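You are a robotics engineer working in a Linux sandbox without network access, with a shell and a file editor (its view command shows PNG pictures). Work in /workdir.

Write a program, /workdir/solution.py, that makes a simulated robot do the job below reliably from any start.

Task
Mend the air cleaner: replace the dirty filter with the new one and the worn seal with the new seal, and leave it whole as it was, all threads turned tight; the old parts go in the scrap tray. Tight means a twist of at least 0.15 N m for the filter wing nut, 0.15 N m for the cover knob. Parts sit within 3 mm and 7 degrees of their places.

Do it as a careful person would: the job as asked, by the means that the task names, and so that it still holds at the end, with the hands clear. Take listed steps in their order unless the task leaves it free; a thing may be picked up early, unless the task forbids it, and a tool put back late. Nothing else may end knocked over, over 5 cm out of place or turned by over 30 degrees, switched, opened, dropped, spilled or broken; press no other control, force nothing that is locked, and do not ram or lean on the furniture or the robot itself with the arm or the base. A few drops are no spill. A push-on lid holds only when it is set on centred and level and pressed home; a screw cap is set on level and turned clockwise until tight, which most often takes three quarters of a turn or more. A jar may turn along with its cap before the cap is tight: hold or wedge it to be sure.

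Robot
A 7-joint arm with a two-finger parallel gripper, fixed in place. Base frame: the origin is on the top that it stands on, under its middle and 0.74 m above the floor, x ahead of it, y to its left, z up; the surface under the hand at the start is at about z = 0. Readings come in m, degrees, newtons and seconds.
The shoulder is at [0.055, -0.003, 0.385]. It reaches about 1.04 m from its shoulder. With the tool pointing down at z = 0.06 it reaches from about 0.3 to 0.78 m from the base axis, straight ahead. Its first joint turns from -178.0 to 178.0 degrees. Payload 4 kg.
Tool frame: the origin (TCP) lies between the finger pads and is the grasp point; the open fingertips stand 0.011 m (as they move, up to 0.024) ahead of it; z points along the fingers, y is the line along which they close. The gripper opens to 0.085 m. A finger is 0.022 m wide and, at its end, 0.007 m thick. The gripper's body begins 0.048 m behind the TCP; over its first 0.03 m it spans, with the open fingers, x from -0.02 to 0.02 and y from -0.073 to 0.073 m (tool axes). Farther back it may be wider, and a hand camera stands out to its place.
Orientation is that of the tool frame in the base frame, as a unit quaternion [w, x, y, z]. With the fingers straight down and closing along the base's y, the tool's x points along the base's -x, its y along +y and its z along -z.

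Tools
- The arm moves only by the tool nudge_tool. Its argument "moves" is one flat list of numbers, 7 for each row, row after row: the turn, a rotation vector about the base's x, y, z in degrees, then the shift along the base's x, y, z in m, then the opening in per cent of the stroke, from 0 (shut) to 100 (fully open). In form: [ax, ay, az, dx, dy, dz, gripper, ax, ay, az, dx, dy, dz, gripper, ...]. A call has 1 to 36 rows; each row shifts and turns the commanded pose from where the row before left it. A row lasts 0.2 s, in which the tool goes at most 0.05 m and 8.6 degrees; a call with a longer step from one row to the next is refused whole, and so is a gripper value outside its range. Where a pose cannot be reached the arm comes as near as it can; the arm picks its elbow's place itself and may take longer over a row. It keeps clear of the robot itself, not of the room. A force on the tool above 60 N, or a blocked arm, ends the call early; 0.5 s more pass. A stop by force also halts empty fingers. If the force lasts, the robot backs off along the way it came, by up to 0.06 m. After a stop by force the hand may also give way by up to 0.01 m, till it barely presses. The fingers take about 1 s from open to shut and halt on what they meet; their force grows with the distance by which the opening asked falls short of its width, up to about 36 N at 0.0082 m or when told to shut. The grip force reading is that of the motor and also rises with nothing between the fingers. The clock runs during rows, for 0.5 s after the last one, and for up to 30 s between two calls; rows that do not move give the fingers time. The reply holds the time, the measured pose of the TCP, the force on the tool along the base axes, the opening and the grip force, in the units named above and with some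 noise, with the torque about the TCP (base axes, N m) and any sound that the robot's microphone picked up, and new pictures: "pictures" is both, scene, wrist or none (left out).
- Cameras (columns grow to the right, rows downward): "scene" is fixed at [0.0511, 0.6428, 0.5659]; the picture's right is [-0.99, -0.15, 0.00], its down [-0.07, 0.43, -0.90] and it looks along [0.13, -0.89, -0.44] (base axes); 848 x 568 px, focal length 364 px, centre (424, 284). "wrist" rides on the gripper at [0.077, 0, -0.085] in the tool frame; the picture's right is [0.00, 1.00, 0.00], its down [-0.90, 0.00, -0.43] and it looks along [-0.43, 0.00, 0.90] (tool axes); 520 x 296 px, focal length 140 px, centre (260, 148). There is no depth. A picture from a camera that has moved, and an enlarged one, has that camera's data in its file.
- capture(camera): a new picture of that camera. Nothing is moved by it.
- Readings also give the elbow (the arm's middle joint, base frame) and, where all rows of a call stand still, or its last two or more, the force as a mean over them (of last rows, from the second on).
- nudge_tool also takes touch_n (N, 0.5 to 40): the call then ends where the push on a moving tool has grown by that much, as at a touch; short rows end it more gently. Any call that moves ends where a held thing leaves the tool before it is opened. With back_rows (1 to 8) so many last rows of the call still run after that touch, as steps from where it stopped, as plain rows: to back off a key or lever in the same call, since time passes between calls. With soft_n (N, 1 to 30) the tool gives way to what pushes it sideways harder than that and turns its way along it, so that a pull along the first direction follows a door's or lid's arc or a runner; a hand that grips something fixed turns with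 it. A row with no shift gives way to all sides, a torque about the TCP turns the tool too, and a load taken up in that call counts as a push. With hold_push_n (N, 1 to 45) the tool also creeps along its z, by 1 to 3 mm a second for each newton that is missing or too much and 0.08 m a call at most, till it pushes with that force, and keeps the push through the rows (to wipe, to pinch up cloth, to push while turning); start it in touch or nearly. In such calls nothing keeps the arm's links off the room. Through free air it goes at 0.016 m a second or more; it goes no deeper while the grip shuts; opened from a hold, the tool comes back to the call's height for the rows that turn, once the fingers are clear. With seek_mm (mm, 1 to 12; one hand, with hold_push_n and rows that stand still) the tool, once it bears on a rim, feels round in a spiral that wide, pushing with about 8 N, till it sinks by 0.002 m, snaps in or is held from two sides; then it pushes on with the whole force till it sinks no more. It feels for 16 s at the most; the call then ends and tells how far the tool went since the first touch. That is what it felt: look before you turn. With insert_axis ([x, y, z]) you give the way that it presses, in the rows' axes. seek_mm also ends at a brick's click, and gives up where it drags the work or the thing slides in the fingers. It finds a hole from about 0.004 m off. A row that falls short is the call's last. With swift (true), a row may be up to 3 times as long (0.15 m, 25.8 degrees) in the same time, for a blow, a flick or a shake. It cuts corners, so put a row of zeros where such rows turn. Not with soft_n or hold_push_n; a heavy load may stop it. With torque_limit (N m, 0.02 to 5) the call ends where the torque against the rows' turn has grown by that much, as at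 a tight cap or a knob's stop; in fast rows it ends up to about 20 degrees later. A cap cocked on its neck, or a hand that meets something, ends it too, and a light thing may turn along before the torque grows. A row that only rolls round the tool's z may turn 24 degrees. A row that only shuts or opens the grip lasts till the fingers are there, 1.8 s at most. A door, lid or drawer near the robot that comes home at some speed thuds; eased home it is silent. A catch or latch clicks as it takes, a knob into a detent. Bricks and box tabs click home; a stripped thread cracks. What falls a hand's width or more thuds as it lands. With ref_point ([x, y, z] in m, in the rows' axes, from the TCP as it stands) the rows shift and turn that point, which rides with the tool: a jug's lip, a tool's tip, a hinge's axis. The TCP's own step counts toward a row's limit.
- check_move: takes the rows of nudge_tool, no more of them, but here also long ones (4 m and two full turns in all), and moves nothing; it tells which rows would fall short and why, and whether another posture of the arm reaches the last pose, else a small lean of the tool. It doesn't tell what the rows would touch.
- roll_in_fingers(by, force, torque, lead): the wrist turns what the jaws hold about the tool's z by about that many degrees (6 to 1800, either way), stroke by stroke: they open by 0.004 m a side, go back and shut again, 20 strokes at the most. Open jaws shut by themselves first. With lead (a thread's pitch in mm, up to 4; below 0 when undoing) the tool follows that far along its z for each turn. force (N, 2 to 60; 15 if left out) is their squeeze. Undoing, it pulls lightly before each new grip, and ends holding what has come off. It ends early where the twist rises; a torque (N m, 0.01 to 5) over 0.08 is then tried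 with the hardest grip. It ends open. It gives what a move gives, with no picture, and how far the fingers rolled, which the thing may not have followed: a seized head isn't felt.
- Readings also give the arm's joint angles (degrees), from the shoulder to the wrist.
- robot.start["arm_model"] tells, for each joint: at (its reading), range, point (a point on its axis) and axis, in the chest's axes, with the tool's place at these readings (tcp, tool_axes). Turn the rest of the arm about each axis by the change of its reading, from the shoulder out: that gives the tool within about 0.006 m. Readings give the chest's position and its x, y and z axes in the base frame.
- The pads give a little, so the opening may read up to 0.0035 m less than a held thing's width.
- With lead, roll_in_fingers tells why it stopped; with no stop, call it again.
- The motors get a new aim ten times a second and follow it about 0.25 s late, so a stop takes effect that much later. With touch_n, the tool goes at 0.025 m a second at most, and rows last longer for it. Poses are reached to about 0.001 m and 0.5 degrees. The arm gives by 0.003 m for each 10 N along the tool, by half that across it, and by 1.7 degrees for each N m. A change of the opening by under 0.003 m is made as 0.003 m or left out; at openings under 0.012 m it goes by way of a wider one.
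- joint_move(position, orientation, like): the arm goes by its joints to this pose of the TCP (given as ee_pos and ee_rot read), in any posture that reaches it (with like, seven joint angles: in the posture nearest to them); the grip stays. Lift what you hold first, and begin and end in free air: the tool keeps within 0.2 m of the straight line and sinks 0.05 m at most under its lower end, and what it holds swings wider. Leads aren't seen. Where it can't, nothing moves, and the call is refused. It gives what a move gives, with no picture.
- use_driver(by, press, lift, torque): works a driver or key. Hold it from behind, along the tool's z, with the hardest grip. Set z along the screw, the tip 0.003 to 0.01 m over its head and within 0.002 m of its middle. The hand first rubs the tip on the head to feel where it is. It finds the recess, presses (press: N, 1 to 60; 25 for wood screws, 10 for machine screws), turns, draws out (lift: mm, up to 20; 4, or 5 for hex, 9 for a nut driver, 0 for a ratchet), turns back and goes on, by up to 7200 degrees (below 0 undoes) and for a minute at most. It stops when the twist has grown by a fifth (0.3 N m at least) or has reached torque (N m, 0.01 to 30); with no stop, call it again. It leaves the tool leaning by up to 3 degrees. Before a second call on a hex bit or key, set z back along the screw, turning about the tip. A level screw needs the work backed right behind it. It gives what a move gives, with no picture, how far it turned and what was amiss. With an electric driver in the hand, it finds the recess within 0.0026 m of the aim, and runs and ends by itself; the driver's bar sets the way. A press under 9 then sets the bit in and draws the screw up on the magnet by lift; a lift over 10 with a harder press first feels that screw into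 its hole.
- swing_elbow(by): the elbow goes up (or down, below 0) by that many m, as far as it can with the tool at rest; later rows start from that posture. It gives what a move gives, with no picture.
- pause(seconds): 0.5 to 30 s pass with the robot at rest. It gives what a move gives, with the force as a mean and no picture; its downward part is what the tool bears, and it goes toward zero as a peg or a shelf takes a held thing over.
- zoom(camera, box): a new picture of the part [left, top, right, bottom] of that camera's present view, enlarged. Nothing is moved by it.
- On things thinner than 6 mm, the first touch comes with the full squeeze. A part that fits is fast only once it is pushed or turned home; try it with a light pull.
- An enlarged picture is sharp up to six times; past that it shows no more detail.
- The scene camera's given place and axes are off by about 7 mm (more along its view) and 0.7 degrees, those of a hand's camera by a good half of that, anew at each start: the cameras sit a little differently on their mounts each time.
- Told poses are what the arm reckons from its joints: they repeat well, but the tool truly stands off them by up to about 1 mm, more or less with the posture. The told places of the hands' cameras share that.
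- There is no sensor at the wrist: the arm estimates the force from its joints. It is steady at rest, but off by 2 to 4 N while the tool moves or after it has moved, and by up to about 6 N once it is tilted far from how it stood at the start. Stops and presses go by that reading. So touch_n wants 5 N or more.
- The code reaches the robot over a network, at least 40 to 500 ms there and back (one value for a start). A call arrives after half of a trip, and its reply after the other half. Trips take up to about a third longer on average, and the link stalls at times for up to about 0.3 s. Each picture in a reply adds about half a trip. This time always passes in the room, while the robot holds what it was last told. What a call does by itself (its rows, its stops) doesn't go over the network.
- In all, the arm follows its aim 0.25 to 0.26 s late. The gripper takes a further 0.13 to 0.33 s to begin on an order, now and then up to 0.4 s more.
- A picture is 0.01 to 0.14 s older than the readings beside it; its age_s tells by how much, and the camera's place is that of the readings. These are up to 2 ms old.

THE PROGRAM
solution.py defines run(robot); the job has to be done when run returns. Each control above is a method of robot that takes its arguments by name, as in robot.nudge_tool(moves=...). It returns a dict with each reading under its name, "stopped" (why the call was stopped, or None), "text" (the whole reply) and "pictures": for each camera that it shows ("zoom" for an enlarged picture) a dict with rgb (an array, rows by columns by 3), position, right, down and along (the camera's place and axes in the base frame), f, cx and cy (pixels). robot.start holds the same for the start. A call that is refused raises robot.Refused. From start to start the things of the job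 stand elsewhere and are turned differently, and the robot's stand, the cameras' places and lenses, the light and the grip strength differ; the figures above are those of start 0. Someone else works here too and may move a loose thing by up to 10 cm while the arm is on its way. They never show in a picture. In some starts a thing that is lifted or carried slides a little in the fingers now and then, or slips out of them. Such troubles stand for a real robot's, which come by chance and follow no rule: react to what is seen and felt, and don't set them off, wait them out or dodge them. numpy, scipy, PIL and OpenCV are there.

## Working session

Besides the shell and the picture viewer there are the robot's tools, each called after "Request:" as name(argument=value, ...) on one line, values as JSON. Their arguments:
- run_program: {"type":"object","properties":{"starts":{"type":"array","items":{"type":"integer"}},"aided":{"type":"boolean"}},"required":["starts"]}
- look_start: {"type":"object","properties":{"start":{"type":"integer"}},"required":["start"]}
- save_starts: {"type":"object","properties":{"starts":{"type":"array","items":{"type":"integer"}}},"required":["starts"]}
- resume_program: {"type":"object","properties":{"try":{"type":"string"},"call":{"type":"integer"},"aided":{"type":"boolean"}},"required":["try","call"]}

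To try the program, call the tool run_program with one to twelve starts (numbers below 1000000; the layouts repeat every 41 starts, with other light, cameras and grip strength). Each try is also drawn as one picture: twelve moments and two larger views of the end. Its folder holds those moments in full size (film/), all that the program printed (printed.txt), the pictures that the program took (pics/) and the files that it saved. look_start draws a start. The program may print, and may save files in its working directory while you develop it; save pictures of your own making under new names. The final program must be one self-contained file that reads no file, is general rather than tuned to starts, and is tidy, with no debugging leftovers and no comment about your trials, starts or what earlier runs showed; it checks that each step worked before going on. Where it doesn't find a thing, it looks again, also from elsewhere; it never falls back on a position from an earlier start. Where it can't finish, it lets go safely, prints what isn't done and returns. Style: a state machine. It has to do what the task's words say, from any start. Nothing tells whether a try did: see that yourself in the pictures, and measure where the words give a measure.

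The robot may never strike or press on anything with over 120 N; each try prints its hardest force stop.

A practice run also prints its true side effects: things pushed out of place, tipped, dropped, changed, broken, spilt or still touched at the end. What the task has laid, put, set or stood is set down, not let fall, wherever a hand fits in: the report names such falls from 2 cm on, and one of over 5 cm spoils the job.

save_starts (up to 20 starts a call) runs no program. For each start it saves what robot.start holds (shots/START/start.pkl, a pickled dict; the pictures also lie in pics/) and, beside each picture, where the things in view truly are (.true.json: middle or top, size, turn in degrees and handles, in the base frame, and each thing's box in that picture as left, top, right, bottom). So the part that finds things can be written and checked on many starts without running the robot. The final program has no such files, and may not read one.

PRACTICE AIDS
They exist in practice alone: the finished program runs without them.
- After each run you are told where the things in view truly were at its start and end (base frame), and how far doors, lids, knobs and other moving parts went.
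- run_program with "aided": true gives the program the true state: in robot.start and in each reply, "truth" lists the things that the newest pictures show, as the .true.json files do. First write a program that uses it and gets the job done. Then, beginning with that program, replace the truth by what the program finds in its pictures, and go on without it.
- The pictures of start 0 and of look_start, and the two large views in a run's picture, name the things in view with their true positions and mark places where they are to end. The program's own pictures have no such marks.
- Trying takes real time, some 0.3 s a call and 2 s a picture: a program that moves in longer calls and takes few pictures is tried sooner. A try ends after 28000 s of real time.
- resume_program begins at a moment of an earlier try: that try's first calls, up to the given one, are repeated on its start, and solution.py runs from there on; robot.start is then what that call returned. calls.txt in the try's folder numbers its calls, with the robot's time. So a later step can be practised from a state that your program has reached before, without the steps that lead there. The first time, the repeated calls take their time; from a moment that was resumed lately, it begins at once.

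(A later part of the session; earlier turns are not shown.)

View /workdir/view/b.png

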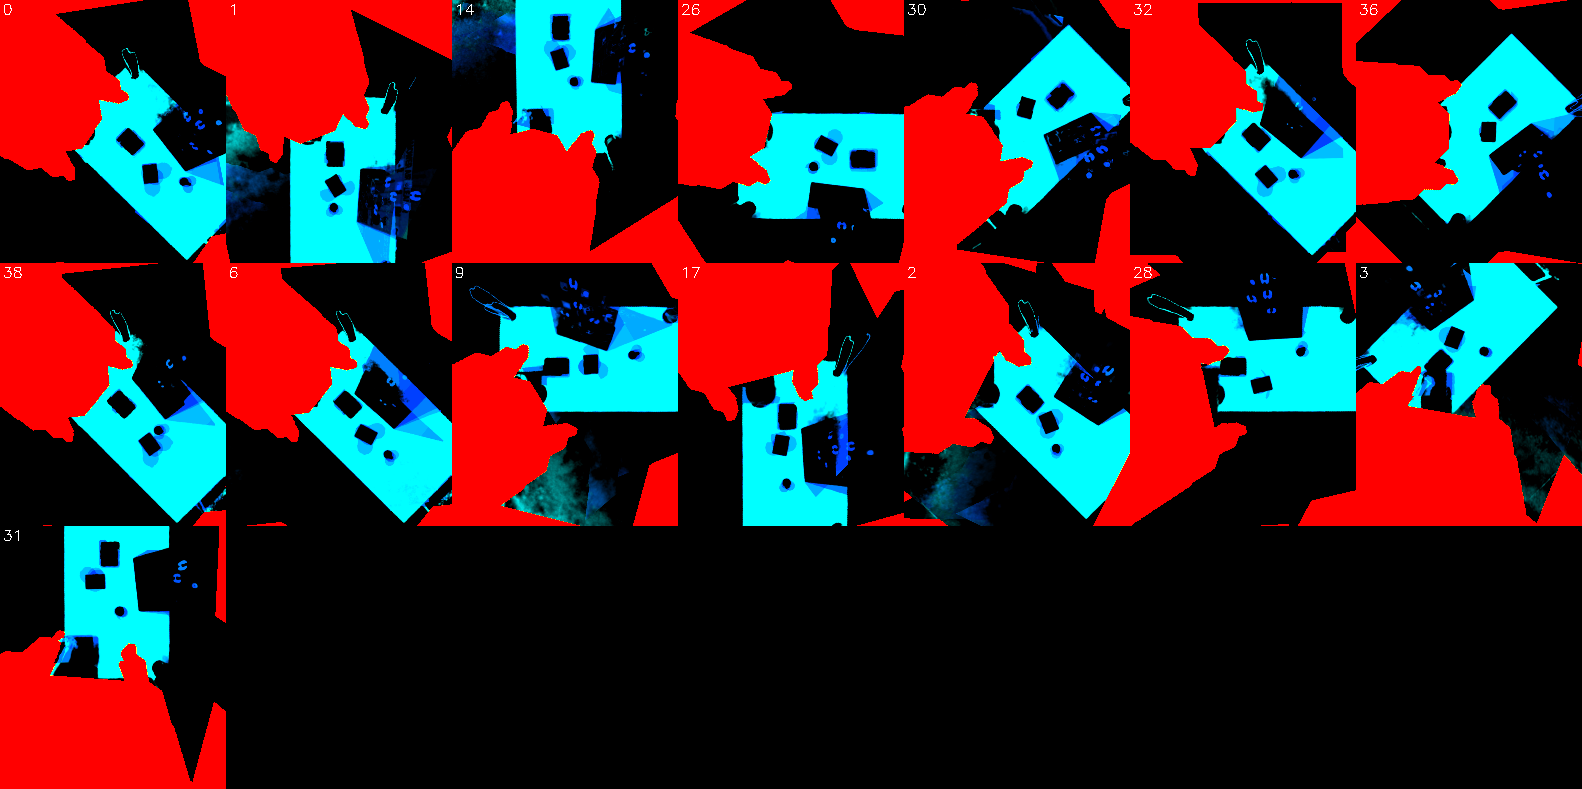

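```bash
cd /workdir && ls && ls src dev runs | head -100 && cat src/a_base.py
```

```text
dev
layouts.txt
pics
runs
shots
solution.py
src
start0
tile.py
view
dev:
cal0.py
cal1.py
chroma.py
exp1.py
lay.py
lib1.py
meas.py
mk.sh
prof.py
t_fit.py
t_sur.py
top.py
vis0.py
vis1.py
xlib.py

runs:
004_start2
005_start2
006_start2
007_start2
008_start2
009_start2
010_start2
011_start2
012_start2
013_start2
014_start2
015_start2
016_start0
016_start1
016_start14
016_start26
016_start3
016_start30
016_start32
016_start36
016_start38
016_start6
016_start8
016_start9
017_start2
018_start14
019_start17
019_start2
019_start28
019_start3
019_start31
019_start8
020_start8

src:
a_base.py
b_parts.py
c_vision.py
"""Service the air cleaner: swap its filter and seal, then close it up tight.

Lengths are in metres, angles in degrees, poses in the robot's base frame.  A part's own frame has
its origin in the middle of its underside and z along its bore.
"""
import itertools
import math
from dataclasses import dataclass, field

import cv2
import numpy as np
from scipy import ndimage
from scipy.optimize import least_squares
from scipy.spatial.transform import Rotation

UP = np.array([0.0, 0.0, 1.0])


class Setback(Exception):
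    """A step did not work out; the state machine may try it again."""


# ---------------------------------------------------------------------------------------------
# Geometry
# ---------------------------------------------------------------------------------------------

def rot_z(angle):
    c, s = math.cos(math.radians(angle)), math.sin(math.radians(angle))
    return np.array([[c, -s, 0], [s, c, 0], [0, 0, 1]])


def rot_y(angle):
    c, s = math.cos(math.radians(angle)), math.sin(math.radians(angle))
    return np.array([[c, 0, s], [0, 1, 0], [-s, 0, c]])


def wrap(angle, period=360):
    return (angle + period / 2) % period - period / 2


def at_height(point, z):
    return np.array([point[0], point[1], z])


def apart(a, b):
    """Horizontal distance."""
    return math.hypot(a[0] - b[0], a[1] - b[1])


def circle(radius, z, count=64):
    angle = np.arange(count) * 2 * np.pi / count
    return np.stack([radius * np.cos(angle), radius * np.sin(angle), np.full(count, z)], 1)


def lathe(*profile):
    """Corner points of a convex solid of revolution with these (radius, z) rings."""
    return np.vstack([circle(radius, z) for radius, z in profile])


def box(xs, ys, zs):
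    return np.array(list(itertools.product(xs, ys, zs)), float)


@dataclass
class Pose:
    p: np.ndarray
    R: np.ndarray = field(default_factory=lambda: np.eye(3))

    def __matmul__(self, other):
        return Pose(self.p + self.R @ other.p, self.R @ other.R)

    def inverse(self):
        return Pose(-self.R.T @ self.p, self.R.T)

    def apply(self, points):
        return points @ self.R.T + self.p

    def moved(self, shift):
        return Pose(self.p + shift, self.R)

    @property
    def yaw(self):
        """Heading of the x axis, read off the y axis so that it holds at any lean."""
        side = np.cross(UP, self.R[:, 0]) @ self.R[:, 1]
        y = self.R[:, 1] * (1 if side >= 0 else -1)
        return math.degrees(math.atan2(-y[0], y[1]))


# ---------------------------------------------------------------------------------------------
# The robot's build
# ---------------------------------------------------------------------------------------------

SHOULDER = np.array([0.06, 0.0, 0.385])
UPPER_ARM, FOREARM, WRIST_TO_TCP = 0.4208, 0.3143, 0.3095
STROKE = 0.085
PAD_HALF_WIDTH, PAD_LENGTH = 0.011, 0.0375
CAMERA_IN_TOOL = Pose(np.array([0.077, 0.0, -0.085]),
                      np.array([[0, -0.903, -0.43], [1, 0, 0], [0, -0.43, 0.903]]))


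def tool_axes(yaw, lean=0.0):
    """Fingers down with the camera towards `yaw`; a lean swings them that way, the camera up."""
    return rot_z(yaw) @ rot_y(-lean) @ np.diag([1.0, -1.0, -1.0])


def lean_of(pose):
    return math.degrees(math.atan2(pose.R[2, 0], -pose.R[2, 2]))


def bearing(point):
    return math.degrees(math.atan2(point[1] - SHOULDER[1], point[0] - SHOULDER[0]))


def polar(angle, radius, z):
    return at_height(SHOULDER, z) + rot_z(angle)[:, 0] * radius


def fingertip(width):
    """How far the fingertips stand ahead of the TCP at this opening."""
    return math.sqrt(0.0575 ** 2 - (0.037 - (STROKE - width) / 2) ** 2) - 0.033


def finger_boxes(width):
    """The fingers and the front of the gripper as (xs, ys, zs) ranges in the tool frame."""
    half, tip = width / 2, fingertip(width)
    boxes = [((-0.02, 0.02), (-0.05, 0.05), (-0.07, -0.048)),
             ((-0.036, 0.036), (-0.045, 0.045), (-0.11, -0.075))]
    for side in (1, -1):
        boxes += [((-0.011, 0.011), (side * half, side * (half + 0.008)), (tip - PAD_LENGTH, tip)),
                  ((-0.014, 0.014), (side * half, side * (half + 0.02)), (tip - 0.05, tip - 0.02)),
                  ((-0.019, 0.019), (side * (half + 0.002), side * (half + 0.03)), (-0.07, tip - 0.045)),
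                  ((-0.02, 0.02), (side * 0.03, side * 0.073), (-0.095, -0.05))]
    return boxes


WRIST_BOXES = [((0.04, 0.10), (-0.02, 0.02), (-0.125, -0.085)),
               ((-0.055, -0.035), (-0.02, 0.02), (-0.125, -0.087)),
               ((0.0, 0.08), (-0.046, 0.046), (-0.175, -0.145)),
               ((-0.042, 0.042), (-0.042, 0.042), (-0.35, -0.11))]
```

```bash
cd /workdir && cat src/b_parts.py && cat src/c_vision.py
```

```text
# ---------------------------------------------------------------------------------------------
# The parts
# ---------------------------------------------------------------------------------------------

@dataclass(frozen=True, eq=False)
class Part:
    name: str
    radius: float
    height: float
    pieces: tuple              # convex solids that make up its outline
    rings: tuple               # other sharp circles: (radius, z, +1 if the tint is higher inside)
    tint: tuple                # weights of red, green and blue that set it off from its background
    hue: tuple                 # ranges of ln(R/G) and of ln(G/B) on it
    patch: tuple               # (inner radius, outer radius, z) of the ring that shows this hue
    seat: float = 0.0          # height of its underside when fitted
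    grip_width: float = 0.0
    grip_level: float = 0.0    # how far above its underside the fingertips end
    squeeze: float = 0.0       # the opening to ask for when holding it
    leans: tuple = (0,)        # leans of the hand that can work it on the stud, best first
    lead: float = 0.0          # pitch of its thread
    period: float = 0.0        # the turn after which it looks the same, 0 if round


def knob_ribs():
    rib = np.vstack([box((0.013,), (-0.003, 0.003), (0.012, 0.0218)),
                     box((0.0162,), (-0.0011, 0.0011), (0.012, 0.0218))])
    return tuple(rib @ rot_z(angle).T for angle in range(0, 360, 45))


def nut_wings():
    wing = np.array([(x, y, z) for y in (-0.0017, 0.0017) for x, z in
                     ((0.007, 0.002), (0.007, 0.009), (0.0115, 0.017), (0.018, 0.017), (0.02, 0.012))])
    return wing, wing @ rot_z(180).T


def seal(name, tint, hue):
    return Part(name, 0.023, 0.010, (lathe((0.023, 0), (0.023, 0.010)),), ((0.0133, 0.010, -1),),
                tint, hue, (0.014, 0.022, 0.008), seat=0.030, grip_width=0.046, grip_level=0.002,
                squeeze=0.041, leans=(30, 40, 50, 58, -30))


def filter_element(name, hue):
    return Part(name, 0.029, 0.048, (lathe((0.029, 0.045), (0.029, 0.048)),), ((0.0047, 0.048, -1),),
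                (1, 0, -1), hue, (0.008, 0.027, 0.048), seat=0.040, grip_width=0.058,
                grip_level=0.034, leans=(0, 15, 25, 35, 45, -20))


TAN = ((0.10, 0.55), (0.15, 0.70))
NEW_SEAL = seal("new seal", (-1, 1.5, -0.5), ((-2.5, -0.25), (0.08, 1.2)))
WORN_SEAL = seal("worn seal", (1, 0, -1), TAN)
NEW_FILTER = filter_element("new filter", ((0.45, 1.5), (0.55, 2.5)))
DIRTY_FILTER = filter_element("dirty filter", TAN)
NUT = Part("wing nut", 0.020, 0.017,
           (lathe((0.0095, 0), (0.0095, 0.0078), (0.0083, 0.009)), *nut_wings()), (),
           (0.3, 0.7, -1), ((0.0, 0.55), (0.65, 3.0)), (0.005, 0.010, 0.008), seat=0.088,
           grip_width=0.019, grip_level=0.0017, lead=0.00125, period=180)
COVER = Part("cover", 0.0495, 0.098,
             (lathe((0.0497, 0.002), (0.046, 0.080), (0.042, 0.084)),
              lathe((0.020, 0.084), (0.020, 0.097), (0.019, 0.098))), ((0.004, 0.098, -1),),
             (1, -0.7, -0.3), ((0.45, 2.5), (-0.3, 0.55)), (0.026, 0.042, 0.07), seat=0.030,
             grip_width=0.040, grip_level=0.0862)
KNOB = Part("knob", 0.016, 0.023,
            (lathe((0.0143, 0.012), (0.0143, 0.022), (0.0134, 0.023)), *knob_ribs()), (),
            (0, -0.4, -0.6), ((-0.20, 0.30), (-0.20, 0.35)), (0.0, 0.013, 0.020), seat=0.128,
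            grip_width=0.030, grip_level=0.008, lead=0.001, period=45)
PAN = Part("base", 0.053, 0.040, (), ((0.050, 0.030, 1), (0.051, 0.040, -1)),
           (0.33, 0.33, 0.33), ((-0.20, 0.35), (-0.20, 0.40)), (0.025, 0.058, 0.030))

STUD_TIP = 0.137
PLATE_RADIUS = 0.10
TRAY_SIZE, TRAY_HEIGHT, TRAY_WALL, TRAY_FLOOR = np.array([0.19, 0.14]), 0.03, 0.01, 0.004


# ---------------------------------------------------------------------------------------------
# Seeing
# ---------------------------------------------------------------------------------------------

def sample(image, pixels):
    """Interpolate an image at an array of (column, row) places; zero outside it."""
    pixels = (pixels - 0.5).astype(np.float32)
    return cv2.remap(image, pixels[..., 0], pixels[..., 1], cv2.INTER_LINEAR)


def ramp(value, low, high):
    return np.clip((value - low) / (high - low), 0, 1)


def band(value, limits, soft=0.06):
    return ramp(value, limits[0] - soft, limits[0] + soft) * ramp(value, limits[1] + soft, limits[1] - soft)


class View:
    """A picture with its camera.  A wrist view also knows which pixels the hand hides."""

    def __init__(self, picture, mount=None, width=None):
        self.rgb = cv2.GaussianBlur(picture["rgb"].astype(np.float32), (0, 0), 0.7)
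        self.focal, self.centre = picture["f"], np.array([picture["cx"], picture["cy"]])
        axes = np.stack([picture["right"], picture["down"], picture["along"]], 1)
        self.camera = self.told = Pose(np.array(picture["position"]), Rotation.from_matrix(axes).as_matrix())
        self.width = width
        self.clear = np.ones(self.rgb.shape[:2], np.float32)
        logs = np.log(self.rgb + 6)
        self.light = logs.mean(-1)
        self.red_green, self.green_blue = logs[..., 0] - logs[..., 1], logs[..., 1] - logs[..., 2]
        if mount is not None:
            self.remount(mount)

    @property
    def hand(self):
        return self.told @ CAMERA_IN_TOOL.inverse()

    def shift_camera(self, mount):
        """Correct the told camera by `mount`: a shift and a rotation vector in its own axes."""
        self.camera = self.told @ Pose(mount[:3], Rotation.from_rotvec(mount[3:]).as_matrix())

    def remount(self, mount):
        self.shift_camera(mount)
        self.clear[:] = 1
        for ranges in finger_boxes(self.width):
            self.hide(self.hand.apply(box(*ranges)))

    def hide(self, points):
        corners = cv2.convexHull(np.clip(self.project(points), -3000, 3000).astype(np.int32))
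        cv2.fillConvexPoly(self.clear, corners, 0)
        cv2.polylines(self.clear, [corners], True, 0, 5)

    def project(self, points):
        local = (points - self.camera.p) @ self.camera.R
        return self.centre + self.focal * local[..., :2] / np.maximum(local[..., 2:], 1e-3)

    def pixel_size(self, point):
        return max((point - self.camera.p) @ self.camera.R[:, 2], 0.02) / self.focal

    def coloured_like(self, part):
        return (band(self.red_green, part.hue[0]) * band(self.green_blue, part.hue[1])).astype(np.float32)

    def bench_top(self):
        """How much each pixel looks like the bare bench, the bluest broad surface within reach."""
        blue = cv2.GaussianBlur(-self.red_green - self.green_blue, (0, 0), 0.8)
        spots = self.project(np.array([[polar(angle, radius, 0) for angle in range(-110, 111, 2)]
                                       for radius in np.arange(0.2, 0.85, 0.02)]))
        seen = sample(self.clear, spots) > 0.99
        if seen.sum() < 50:
            return np.zeros_like(blue)
        blues, lights = sample(blue, spots)[seen], sample(self.light, spots)[seen]
        level = np.median(blues[blues > np.percentile(blues, 92) - 0.12])
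        light = np.median(lights[blues > level - 0.1])
        return (band(blue - level, (-0.16, 0.3), 0.04) * ramp(self.light - light, 0.65, 0.5)
                * self.clear).astype(np.float32)


class Grid:
    """Square cells over a stretch of the bench; arrays on it are indexed [y, x]."""

    def __init__(self, middle, half, step):
        self.step = step
        self.xs, self.ys = (m + np.arange(-h, h + step / 2, step) for m, h in
                            zip(middle[:2], np.broadcast_to(half, 2)))
        self.x, self.y = np.meshgrid(self.xs, self.ys)

    def points(self, z=0.0):
        return np.stack([self.x, self.y, np.full(self.x.shape, z)], -1)

    def distance(self, point):
        return np.hypot(self.x - point[0], self.y - point[1])

    def pixels(self, points):
        return (points[..., :2] - (self.xs[0], self.ys[0])) / self.step + 0.5

    def best(self, score):
        cell = np.unravel_index(np.argmax(score), score.shape)
        return np.array([self.x[cell], self.y[cell], 0.0]), float(score[cell])


def mean_over(kernel, values, valid):
    """Mean of the valid values under a kernel at every cell, and the share that was valid."""
    kernel = kernel.astype(np.float32) / kernel.sum()
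    share = cv2.filter2D(valid, -1, kernel, borderType=cv2.BORDER_CONSTANT)
    total = cv2.filter2D(values * valid, -1, kernel, borderType=cv2.BORDER_CONSTANT)
    return total / np.maximum(share, 0.05), share


def colour_match(view, part, grid, support):
    """For each cell, how well the part standing there explains the colours; NaN where unseen."""
    inner, outer, z = part.patch
    margin = PLATE_RADIUS if part is PAN else part.radius * 1.1
    reach = Grid((0, 0), math.ceil(margin * 1.5 / grid.step) * grid.step, grid.step).distance((0, 0))
    pixels = view.project(grid.points(support + z))
    colour, valid = sample(view.coloured_like(part), pixels), sample(view.clear, pixels)
    inside, share = mean_over((reach >= inner) & (reach <= outer), colour, valid)
    around, _ = mean_over((reach >= margin) & (reach <= margin * 1.5), colour, valid)
    return np.where(share > 0.6, inside - around, np.nan)


def agreed(scores):
    """Per cell the mean of the two best views, so that a hidden view does no harm."""
    ranked = -np.sort(-np.array(scores), axis=0)
    best = np.nan_to_num(ranked[0], nan=-1.0)
    if len(scores) == 1:
        return best
    return (best + np.where(np.isnan(ranked[1]), 0.6 * best, ranked[1])) / 2


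def outline(view, part, pose, spacing=5):
    """Points on the part's visible edges (own frame), with the picture direction of falling tint."""
    eye = pose.inverse().apply(view.camera.p)
    hulls, points, normals = [], [np.zeros((0, 3))], [np.zeros((0, 2))]
    for piece in part.pieces:
        pixels = view.project(pose.apply(piece))
        order = cv2.convexHull(pixels.astype(np.float32), returnPoints=False)[:, 0]
        hulls.append((piece[order], pixels[order]))

    def uncovered(found, skip=None):
        pixels = view.project(pose.apply(found))
        keep = np.ones(len(found), bool)
        for index, (_, hull) in enumerate(hulls):
            if index != skip:
                contour = hull.astype(np.float32)
                keep &= [cv2.pointPolygonTest(contour, tuple(map(float, p)), True) < -1.5 for p in pixels]
        return keep

    for index, (corners, pixels) in enumerate(hulls):
        sides = np.roll(pixels, -1, 0) - pixels
        lengths = np.linalg.norm(sides, axis=1) + 1e-9
        ends = np.cumsum(lengths)
        along = np.arange(spacing / 2, ends[-1], spacing)
        side = np.searchsorted(ends, along)
        share = (1 - (ends[side] - along) / lengths[side])[:, None]
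        found = corners[side] * (1 - share) + np.roll(corners, -1, 0)[side] * share
        normal = sides[side][:, ::-1] * (1, -1) / lengths[side][:, None]
        normal *= np.sign(np.sum((pixels[side] - pixels.mean(0)) * normal, 1))[:, None]
        keep = uncovered(found, index) if len(found) else np.zeros(0, bool)
        points.append(found[keep])
        normals.append(normal[keep])
    for radius, z, sign in part.rings:
        count = int(np.clip(2 * np.pi * radius / view.pixel_size(pose.p) / spacing, 12, 120))
        found = circle(radius, z, count)
        pixels = view.project(pose.apply(found))
        normal = (np.roll(pixels, -1, 0) - np.roll(pixels, 1, 0))[:, ::-1] * (1, -1)
        normal *= sign * np.sign(np.sum((pixels - pixels.mean(0)) * normal, 1))[:, None]
        normal /= np.linalg.norm(normal, axis=1, keepdims=True) + 1e-9
        # A bore's wall shows only where it faces the camera, its dark depth only where it does not.
        facing = np.sum((found - eye)[:, :2] * found[:, :2], 1) / radius / abs(eye[2] - z)
        keep = facing > 0.05 if part is PAN else (facing < 0.05) | (radius < 0.01)
        points.append(found[keep])
        normals.append(normal[keep])
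    points, normals = np.vstack(points), np.vstack(normals)
    if len(points):
        keep = sample(view.clear, view.project(pose.apply(points))[None])[0] > 0.99
        points, normals = points[keep], normals[keep]
    return points, normals


def trace(view, part, pose, reach):
    """Find the picture's edges within `reach` (m) of the part's outline.

    Returns the model points, the pixels found for them, their normals and which ones are sharp.
    """
    points, normals = outline(view, part, pose)
    if not len(points):
        return points, normals, normals, np.zeros(0, bool)
    pixels = view.project(pose.apply(points))
    span = max(2.0, reach / view.pixel_size(pose.apply(UP * part.height)))
    steps = np.arange(-span - 1, span + 1.01, 0.5)
    places = pixels[:, None] + normals[:, None] * steps[:, None]
    profile = sample(view.rgb @ np.float32(part.tint), places)
    valid = sample(view.clear, places) > 0.99
    fall = (profile[:, :-4] - profile[:, 4:]) * (valid[:, :-4] & valid[:, 4:])
    steps = steps[2:-2]
    peak = np.clip(np.argmax(fall * (1 - 0.4 * (steps / span) ** 2), 1), 1, len(steps) - 2)
    before, top, after = (fall[np.arange(len(peak)), peak + k] for k in (-1, 0, 1))
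    offset = steps[peak] + 0.25 * np.clip((before - after) / np.minimum(before - 2 * top + after, -1e-6), -2, 2)
    sharp = (top > 3.5) & (top >= before) & (top >= after)
    return points, pixels + normals * offset[:, None], normals, sharp


def misfit(view, pose, traced):
    """Distances (mm) from the outline at this pose to the traced edges."""
    points, pixels, normals, sharp = traced
    error = np.sum((view.project(pose.apply(points)) - pixels) * normals, 1)
    return (error * view.pixel_size(pose.apply(points.mean(0))) * 1000)[sharp] if len(points) else error


def fit_outline(view, part, place, spreads, reach):
    """Adjust the numbers that `place` turns into a pose until the outline lies on the picture's edges.

    `spreads` says how far from zero each number is likely to be.  Returns the numbers and the share
    of the outline that the picture bears out.
    """
    spreads = np.array(spreads, float)
    scaled = np.zeros(len(spreads))
    for stage in (reach, reach / 2, reach / 4, 0.001, 0.001):
        traced = trace(view, part, place(scaled * spreads), stage)
        if traced[3].sum() < 10:
            return scaled * spreads, 0.0
        scaled = least_squares(lambda x: np.r_[misfit(view, place(x * spreads), traced), 0.3 * x], scaled,
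                               loss="cauchy", f_scale=max(0.25, stage * 200), max_nfev=25).x
    pose = place(scaled * spreads)
    traced = trace(view, part, pose, 0.002)
    close = abs(misfit(view, pose, traced)) < max(0.5, 700 * view.pixel_size(pose.p))
    return scaled * spreads, close.sum() / max(len(traced[3]), 25)


def best_overlay(view, part, poses, shifts):
    """The pose and the shift, of those given, that lay the outline best on the picture's edges."""
    step = np.linalg.norm(shifts[1] - shifts[0]) / view.pixel_size(poses[0].p)
    tint = cv2.GaussianBlur(view.rgb @ np.float32(part.tint), (0, 0), max(0.8, 0.5 * step))
    fall = -np.dstack([cv2.Sobel(tint, -1, 1, 0), cv2.Sobel(tint, -1, 0, 1)]) / 8
    fall *= (view.clear / np.sqrt((fall ** 2).sum(-1) + (4 / max(2, step)) ** 2))[..., None]
    best = -1.0, poses[0], shifts[0]
    for pose in poses:
        points, normals = outline(view, part, pose, spacing=8)
        if len(points) >= 10:
            agreement = (sample(fall, view.project(pose.apply(points) + shifts[:, None])) * normals).sum(-1)
            scores = (np.maximum(agreement, 0) ** 3).mean(1)
            if scores.max() > best[0]:
                best = scores.max(), pose, shifts[scores.argmax()]
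    return best[1:]


def turns_of(part, pose):
    """The poses that a part which is not round could be in, turned about its own axis."""
    turns = np.arange(-part.period / 2, part.period / 2, 5) if part.period else [0]
    return [pose @ Pose(np.zeros(3), rot_z(turn)) for turn in turns]


def has_colour(view, part, pose):
    inner, outer, z = part.patch
    pixels = view.project(pose.apply(circle((inner + outer) / 2, z)))[None]
    seen = sample(view.clear, pixels)
    return (sample(view.coloured_like(part), pixels) * seen).sum() > 0.3 * seen.sum() > 0


def measure_standing(view, part, near, within):
    """Pose of a part that stands upright at the height of `near`, and how sure that is (0 to 1)."""
    step = max(0.001, within / 20)
    shifts = Grid((0, 0), within, step).points().reshape(-1, 3)
    guess, shift = best_overlay(view, part, turns_of(part, Pose(near)), shifts)

    def place(x):
        return Pose(near + shift + (x[0], x[1], 0), guess.R @ rot_z(x[2]))

    numbers, sure = fit_outline(view, part, place, (0.005, 0.005, 8), 0.002 + step)
    return place(numbers), sure * has_colour(view, part, place(numbers))


def measure_held(view, part, expected):
    """Pose in the tool frame of the part between the pads, and how sure that is (0 to 1)."""
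    hand = view.hand
    pivot = expected.apply(UP * (part.grip_level + part.height) / 2)
    results = []
    for span in (0.002, 0.012):
        slides = Grid((0, 0), span, 0.001).points().reshape(-1, 3)[:, (0, 2, 1)]
        guess, shift = best_overlay(view, part, turns_of(part, hand @ expected), slides @ hand.R.T)

        def in_hand(x):
            swing = Pose(pivot + shift @ hand.R + x[:3], rot_y(x[3])) @ Pose(-pivot)
            return swing @ hand.inverse() @ guess @ Pose(np.zeros(3), rot_z(x[4]))

        numbers, sure = fit_outline(view, part, lambda x: hand @ in_hand(x),
                                    (0.003, 0.0007, 0.002, 1.5, 8), 0.0025)
        results.append((in_hand(numbers), sure * has_colour(view, part, hand @ in_hand(numbers))))
        if results[-1][1] > 0.75:
            break
    return max(results, key=lambda result: result[1])


def calibrate_mount(views, spot):
    """Find the wrist camera's true seat, and the cover's place, from several views of the cover."""
    spreads = np.array([0.004] * 3 + [0.006] * 3 + [0.03] * 2)
    scaled = np.zeros(8)

    def settle(x):
        for view in views:
            view.shift_camera((x * spreads)[:6])
        return Pose(spot + (*(x * spreads)[6:], 0))

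    def errors(x, traced):
        pose = settle(x)
        return np.concatenate([misfit(view, pose, edges) for view, edges in zip(views, traced)] + [x])

    for reach in (0.016, 0.008, 0.004, 0.0015, 0.001):
        traced = [trace(view, COVER, settle(scaled), reach) for view in views]
        scaled = least_squares(errors, scaled, args=(traced,), loss="cauchy", f_scale=max(0.4, reach * 200)).x
    pose = settle(scaled)
    sure = min(np.sum(abs(misfit(view, pose, edges)) < 0.6) / max(len(edges[3]), 25)
               for view, edges in zip(views, traced))
    return (scaled * spreads)[:6], pose.p, sure


def tray_match(views, grid, blocked):
    """Best (pose, score) for the tray: a patch of its size that is not bench, with bench around it."""
    pixels = [view.project(grid.points(TRAY_HEIGHT / 2)) for view in views]
    valid = sum(sample(view.clear, uv) for view, uv in zip(views, pixels))
    bench = sum(sample(view.bench_top(), uv) for view, uv in zip(views, pixels)) / np.maximum(valid, 1e-3)
    valid = np.minimum(valid, 1) * ~blocked
    cells = Grid((0, 0), math.ceil(0.16 / grid.step) * grid.step, grid.step).points()
    best = Pose(np.zeros(3)), -1.0
    for yaw in range(0, 180, 3):
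        beyond = (abs((cells @ rot_z(yaw))[..., :2]) - TRAY_SIZE / 2).max(-1)
        inside, share = mean_over(beyond < -0.004, bench, valid)
        around, rim = mean_over((beyond > 0.004) & (beyond < 0.03), bench, valid)
        spot, score = grid.best(np.where((share > 0.6) & (rim > 0.5), around - inside, -1))
        if score > best[1]:
            best = Pose(spot, rot_z(yaw)), score
    return best
```

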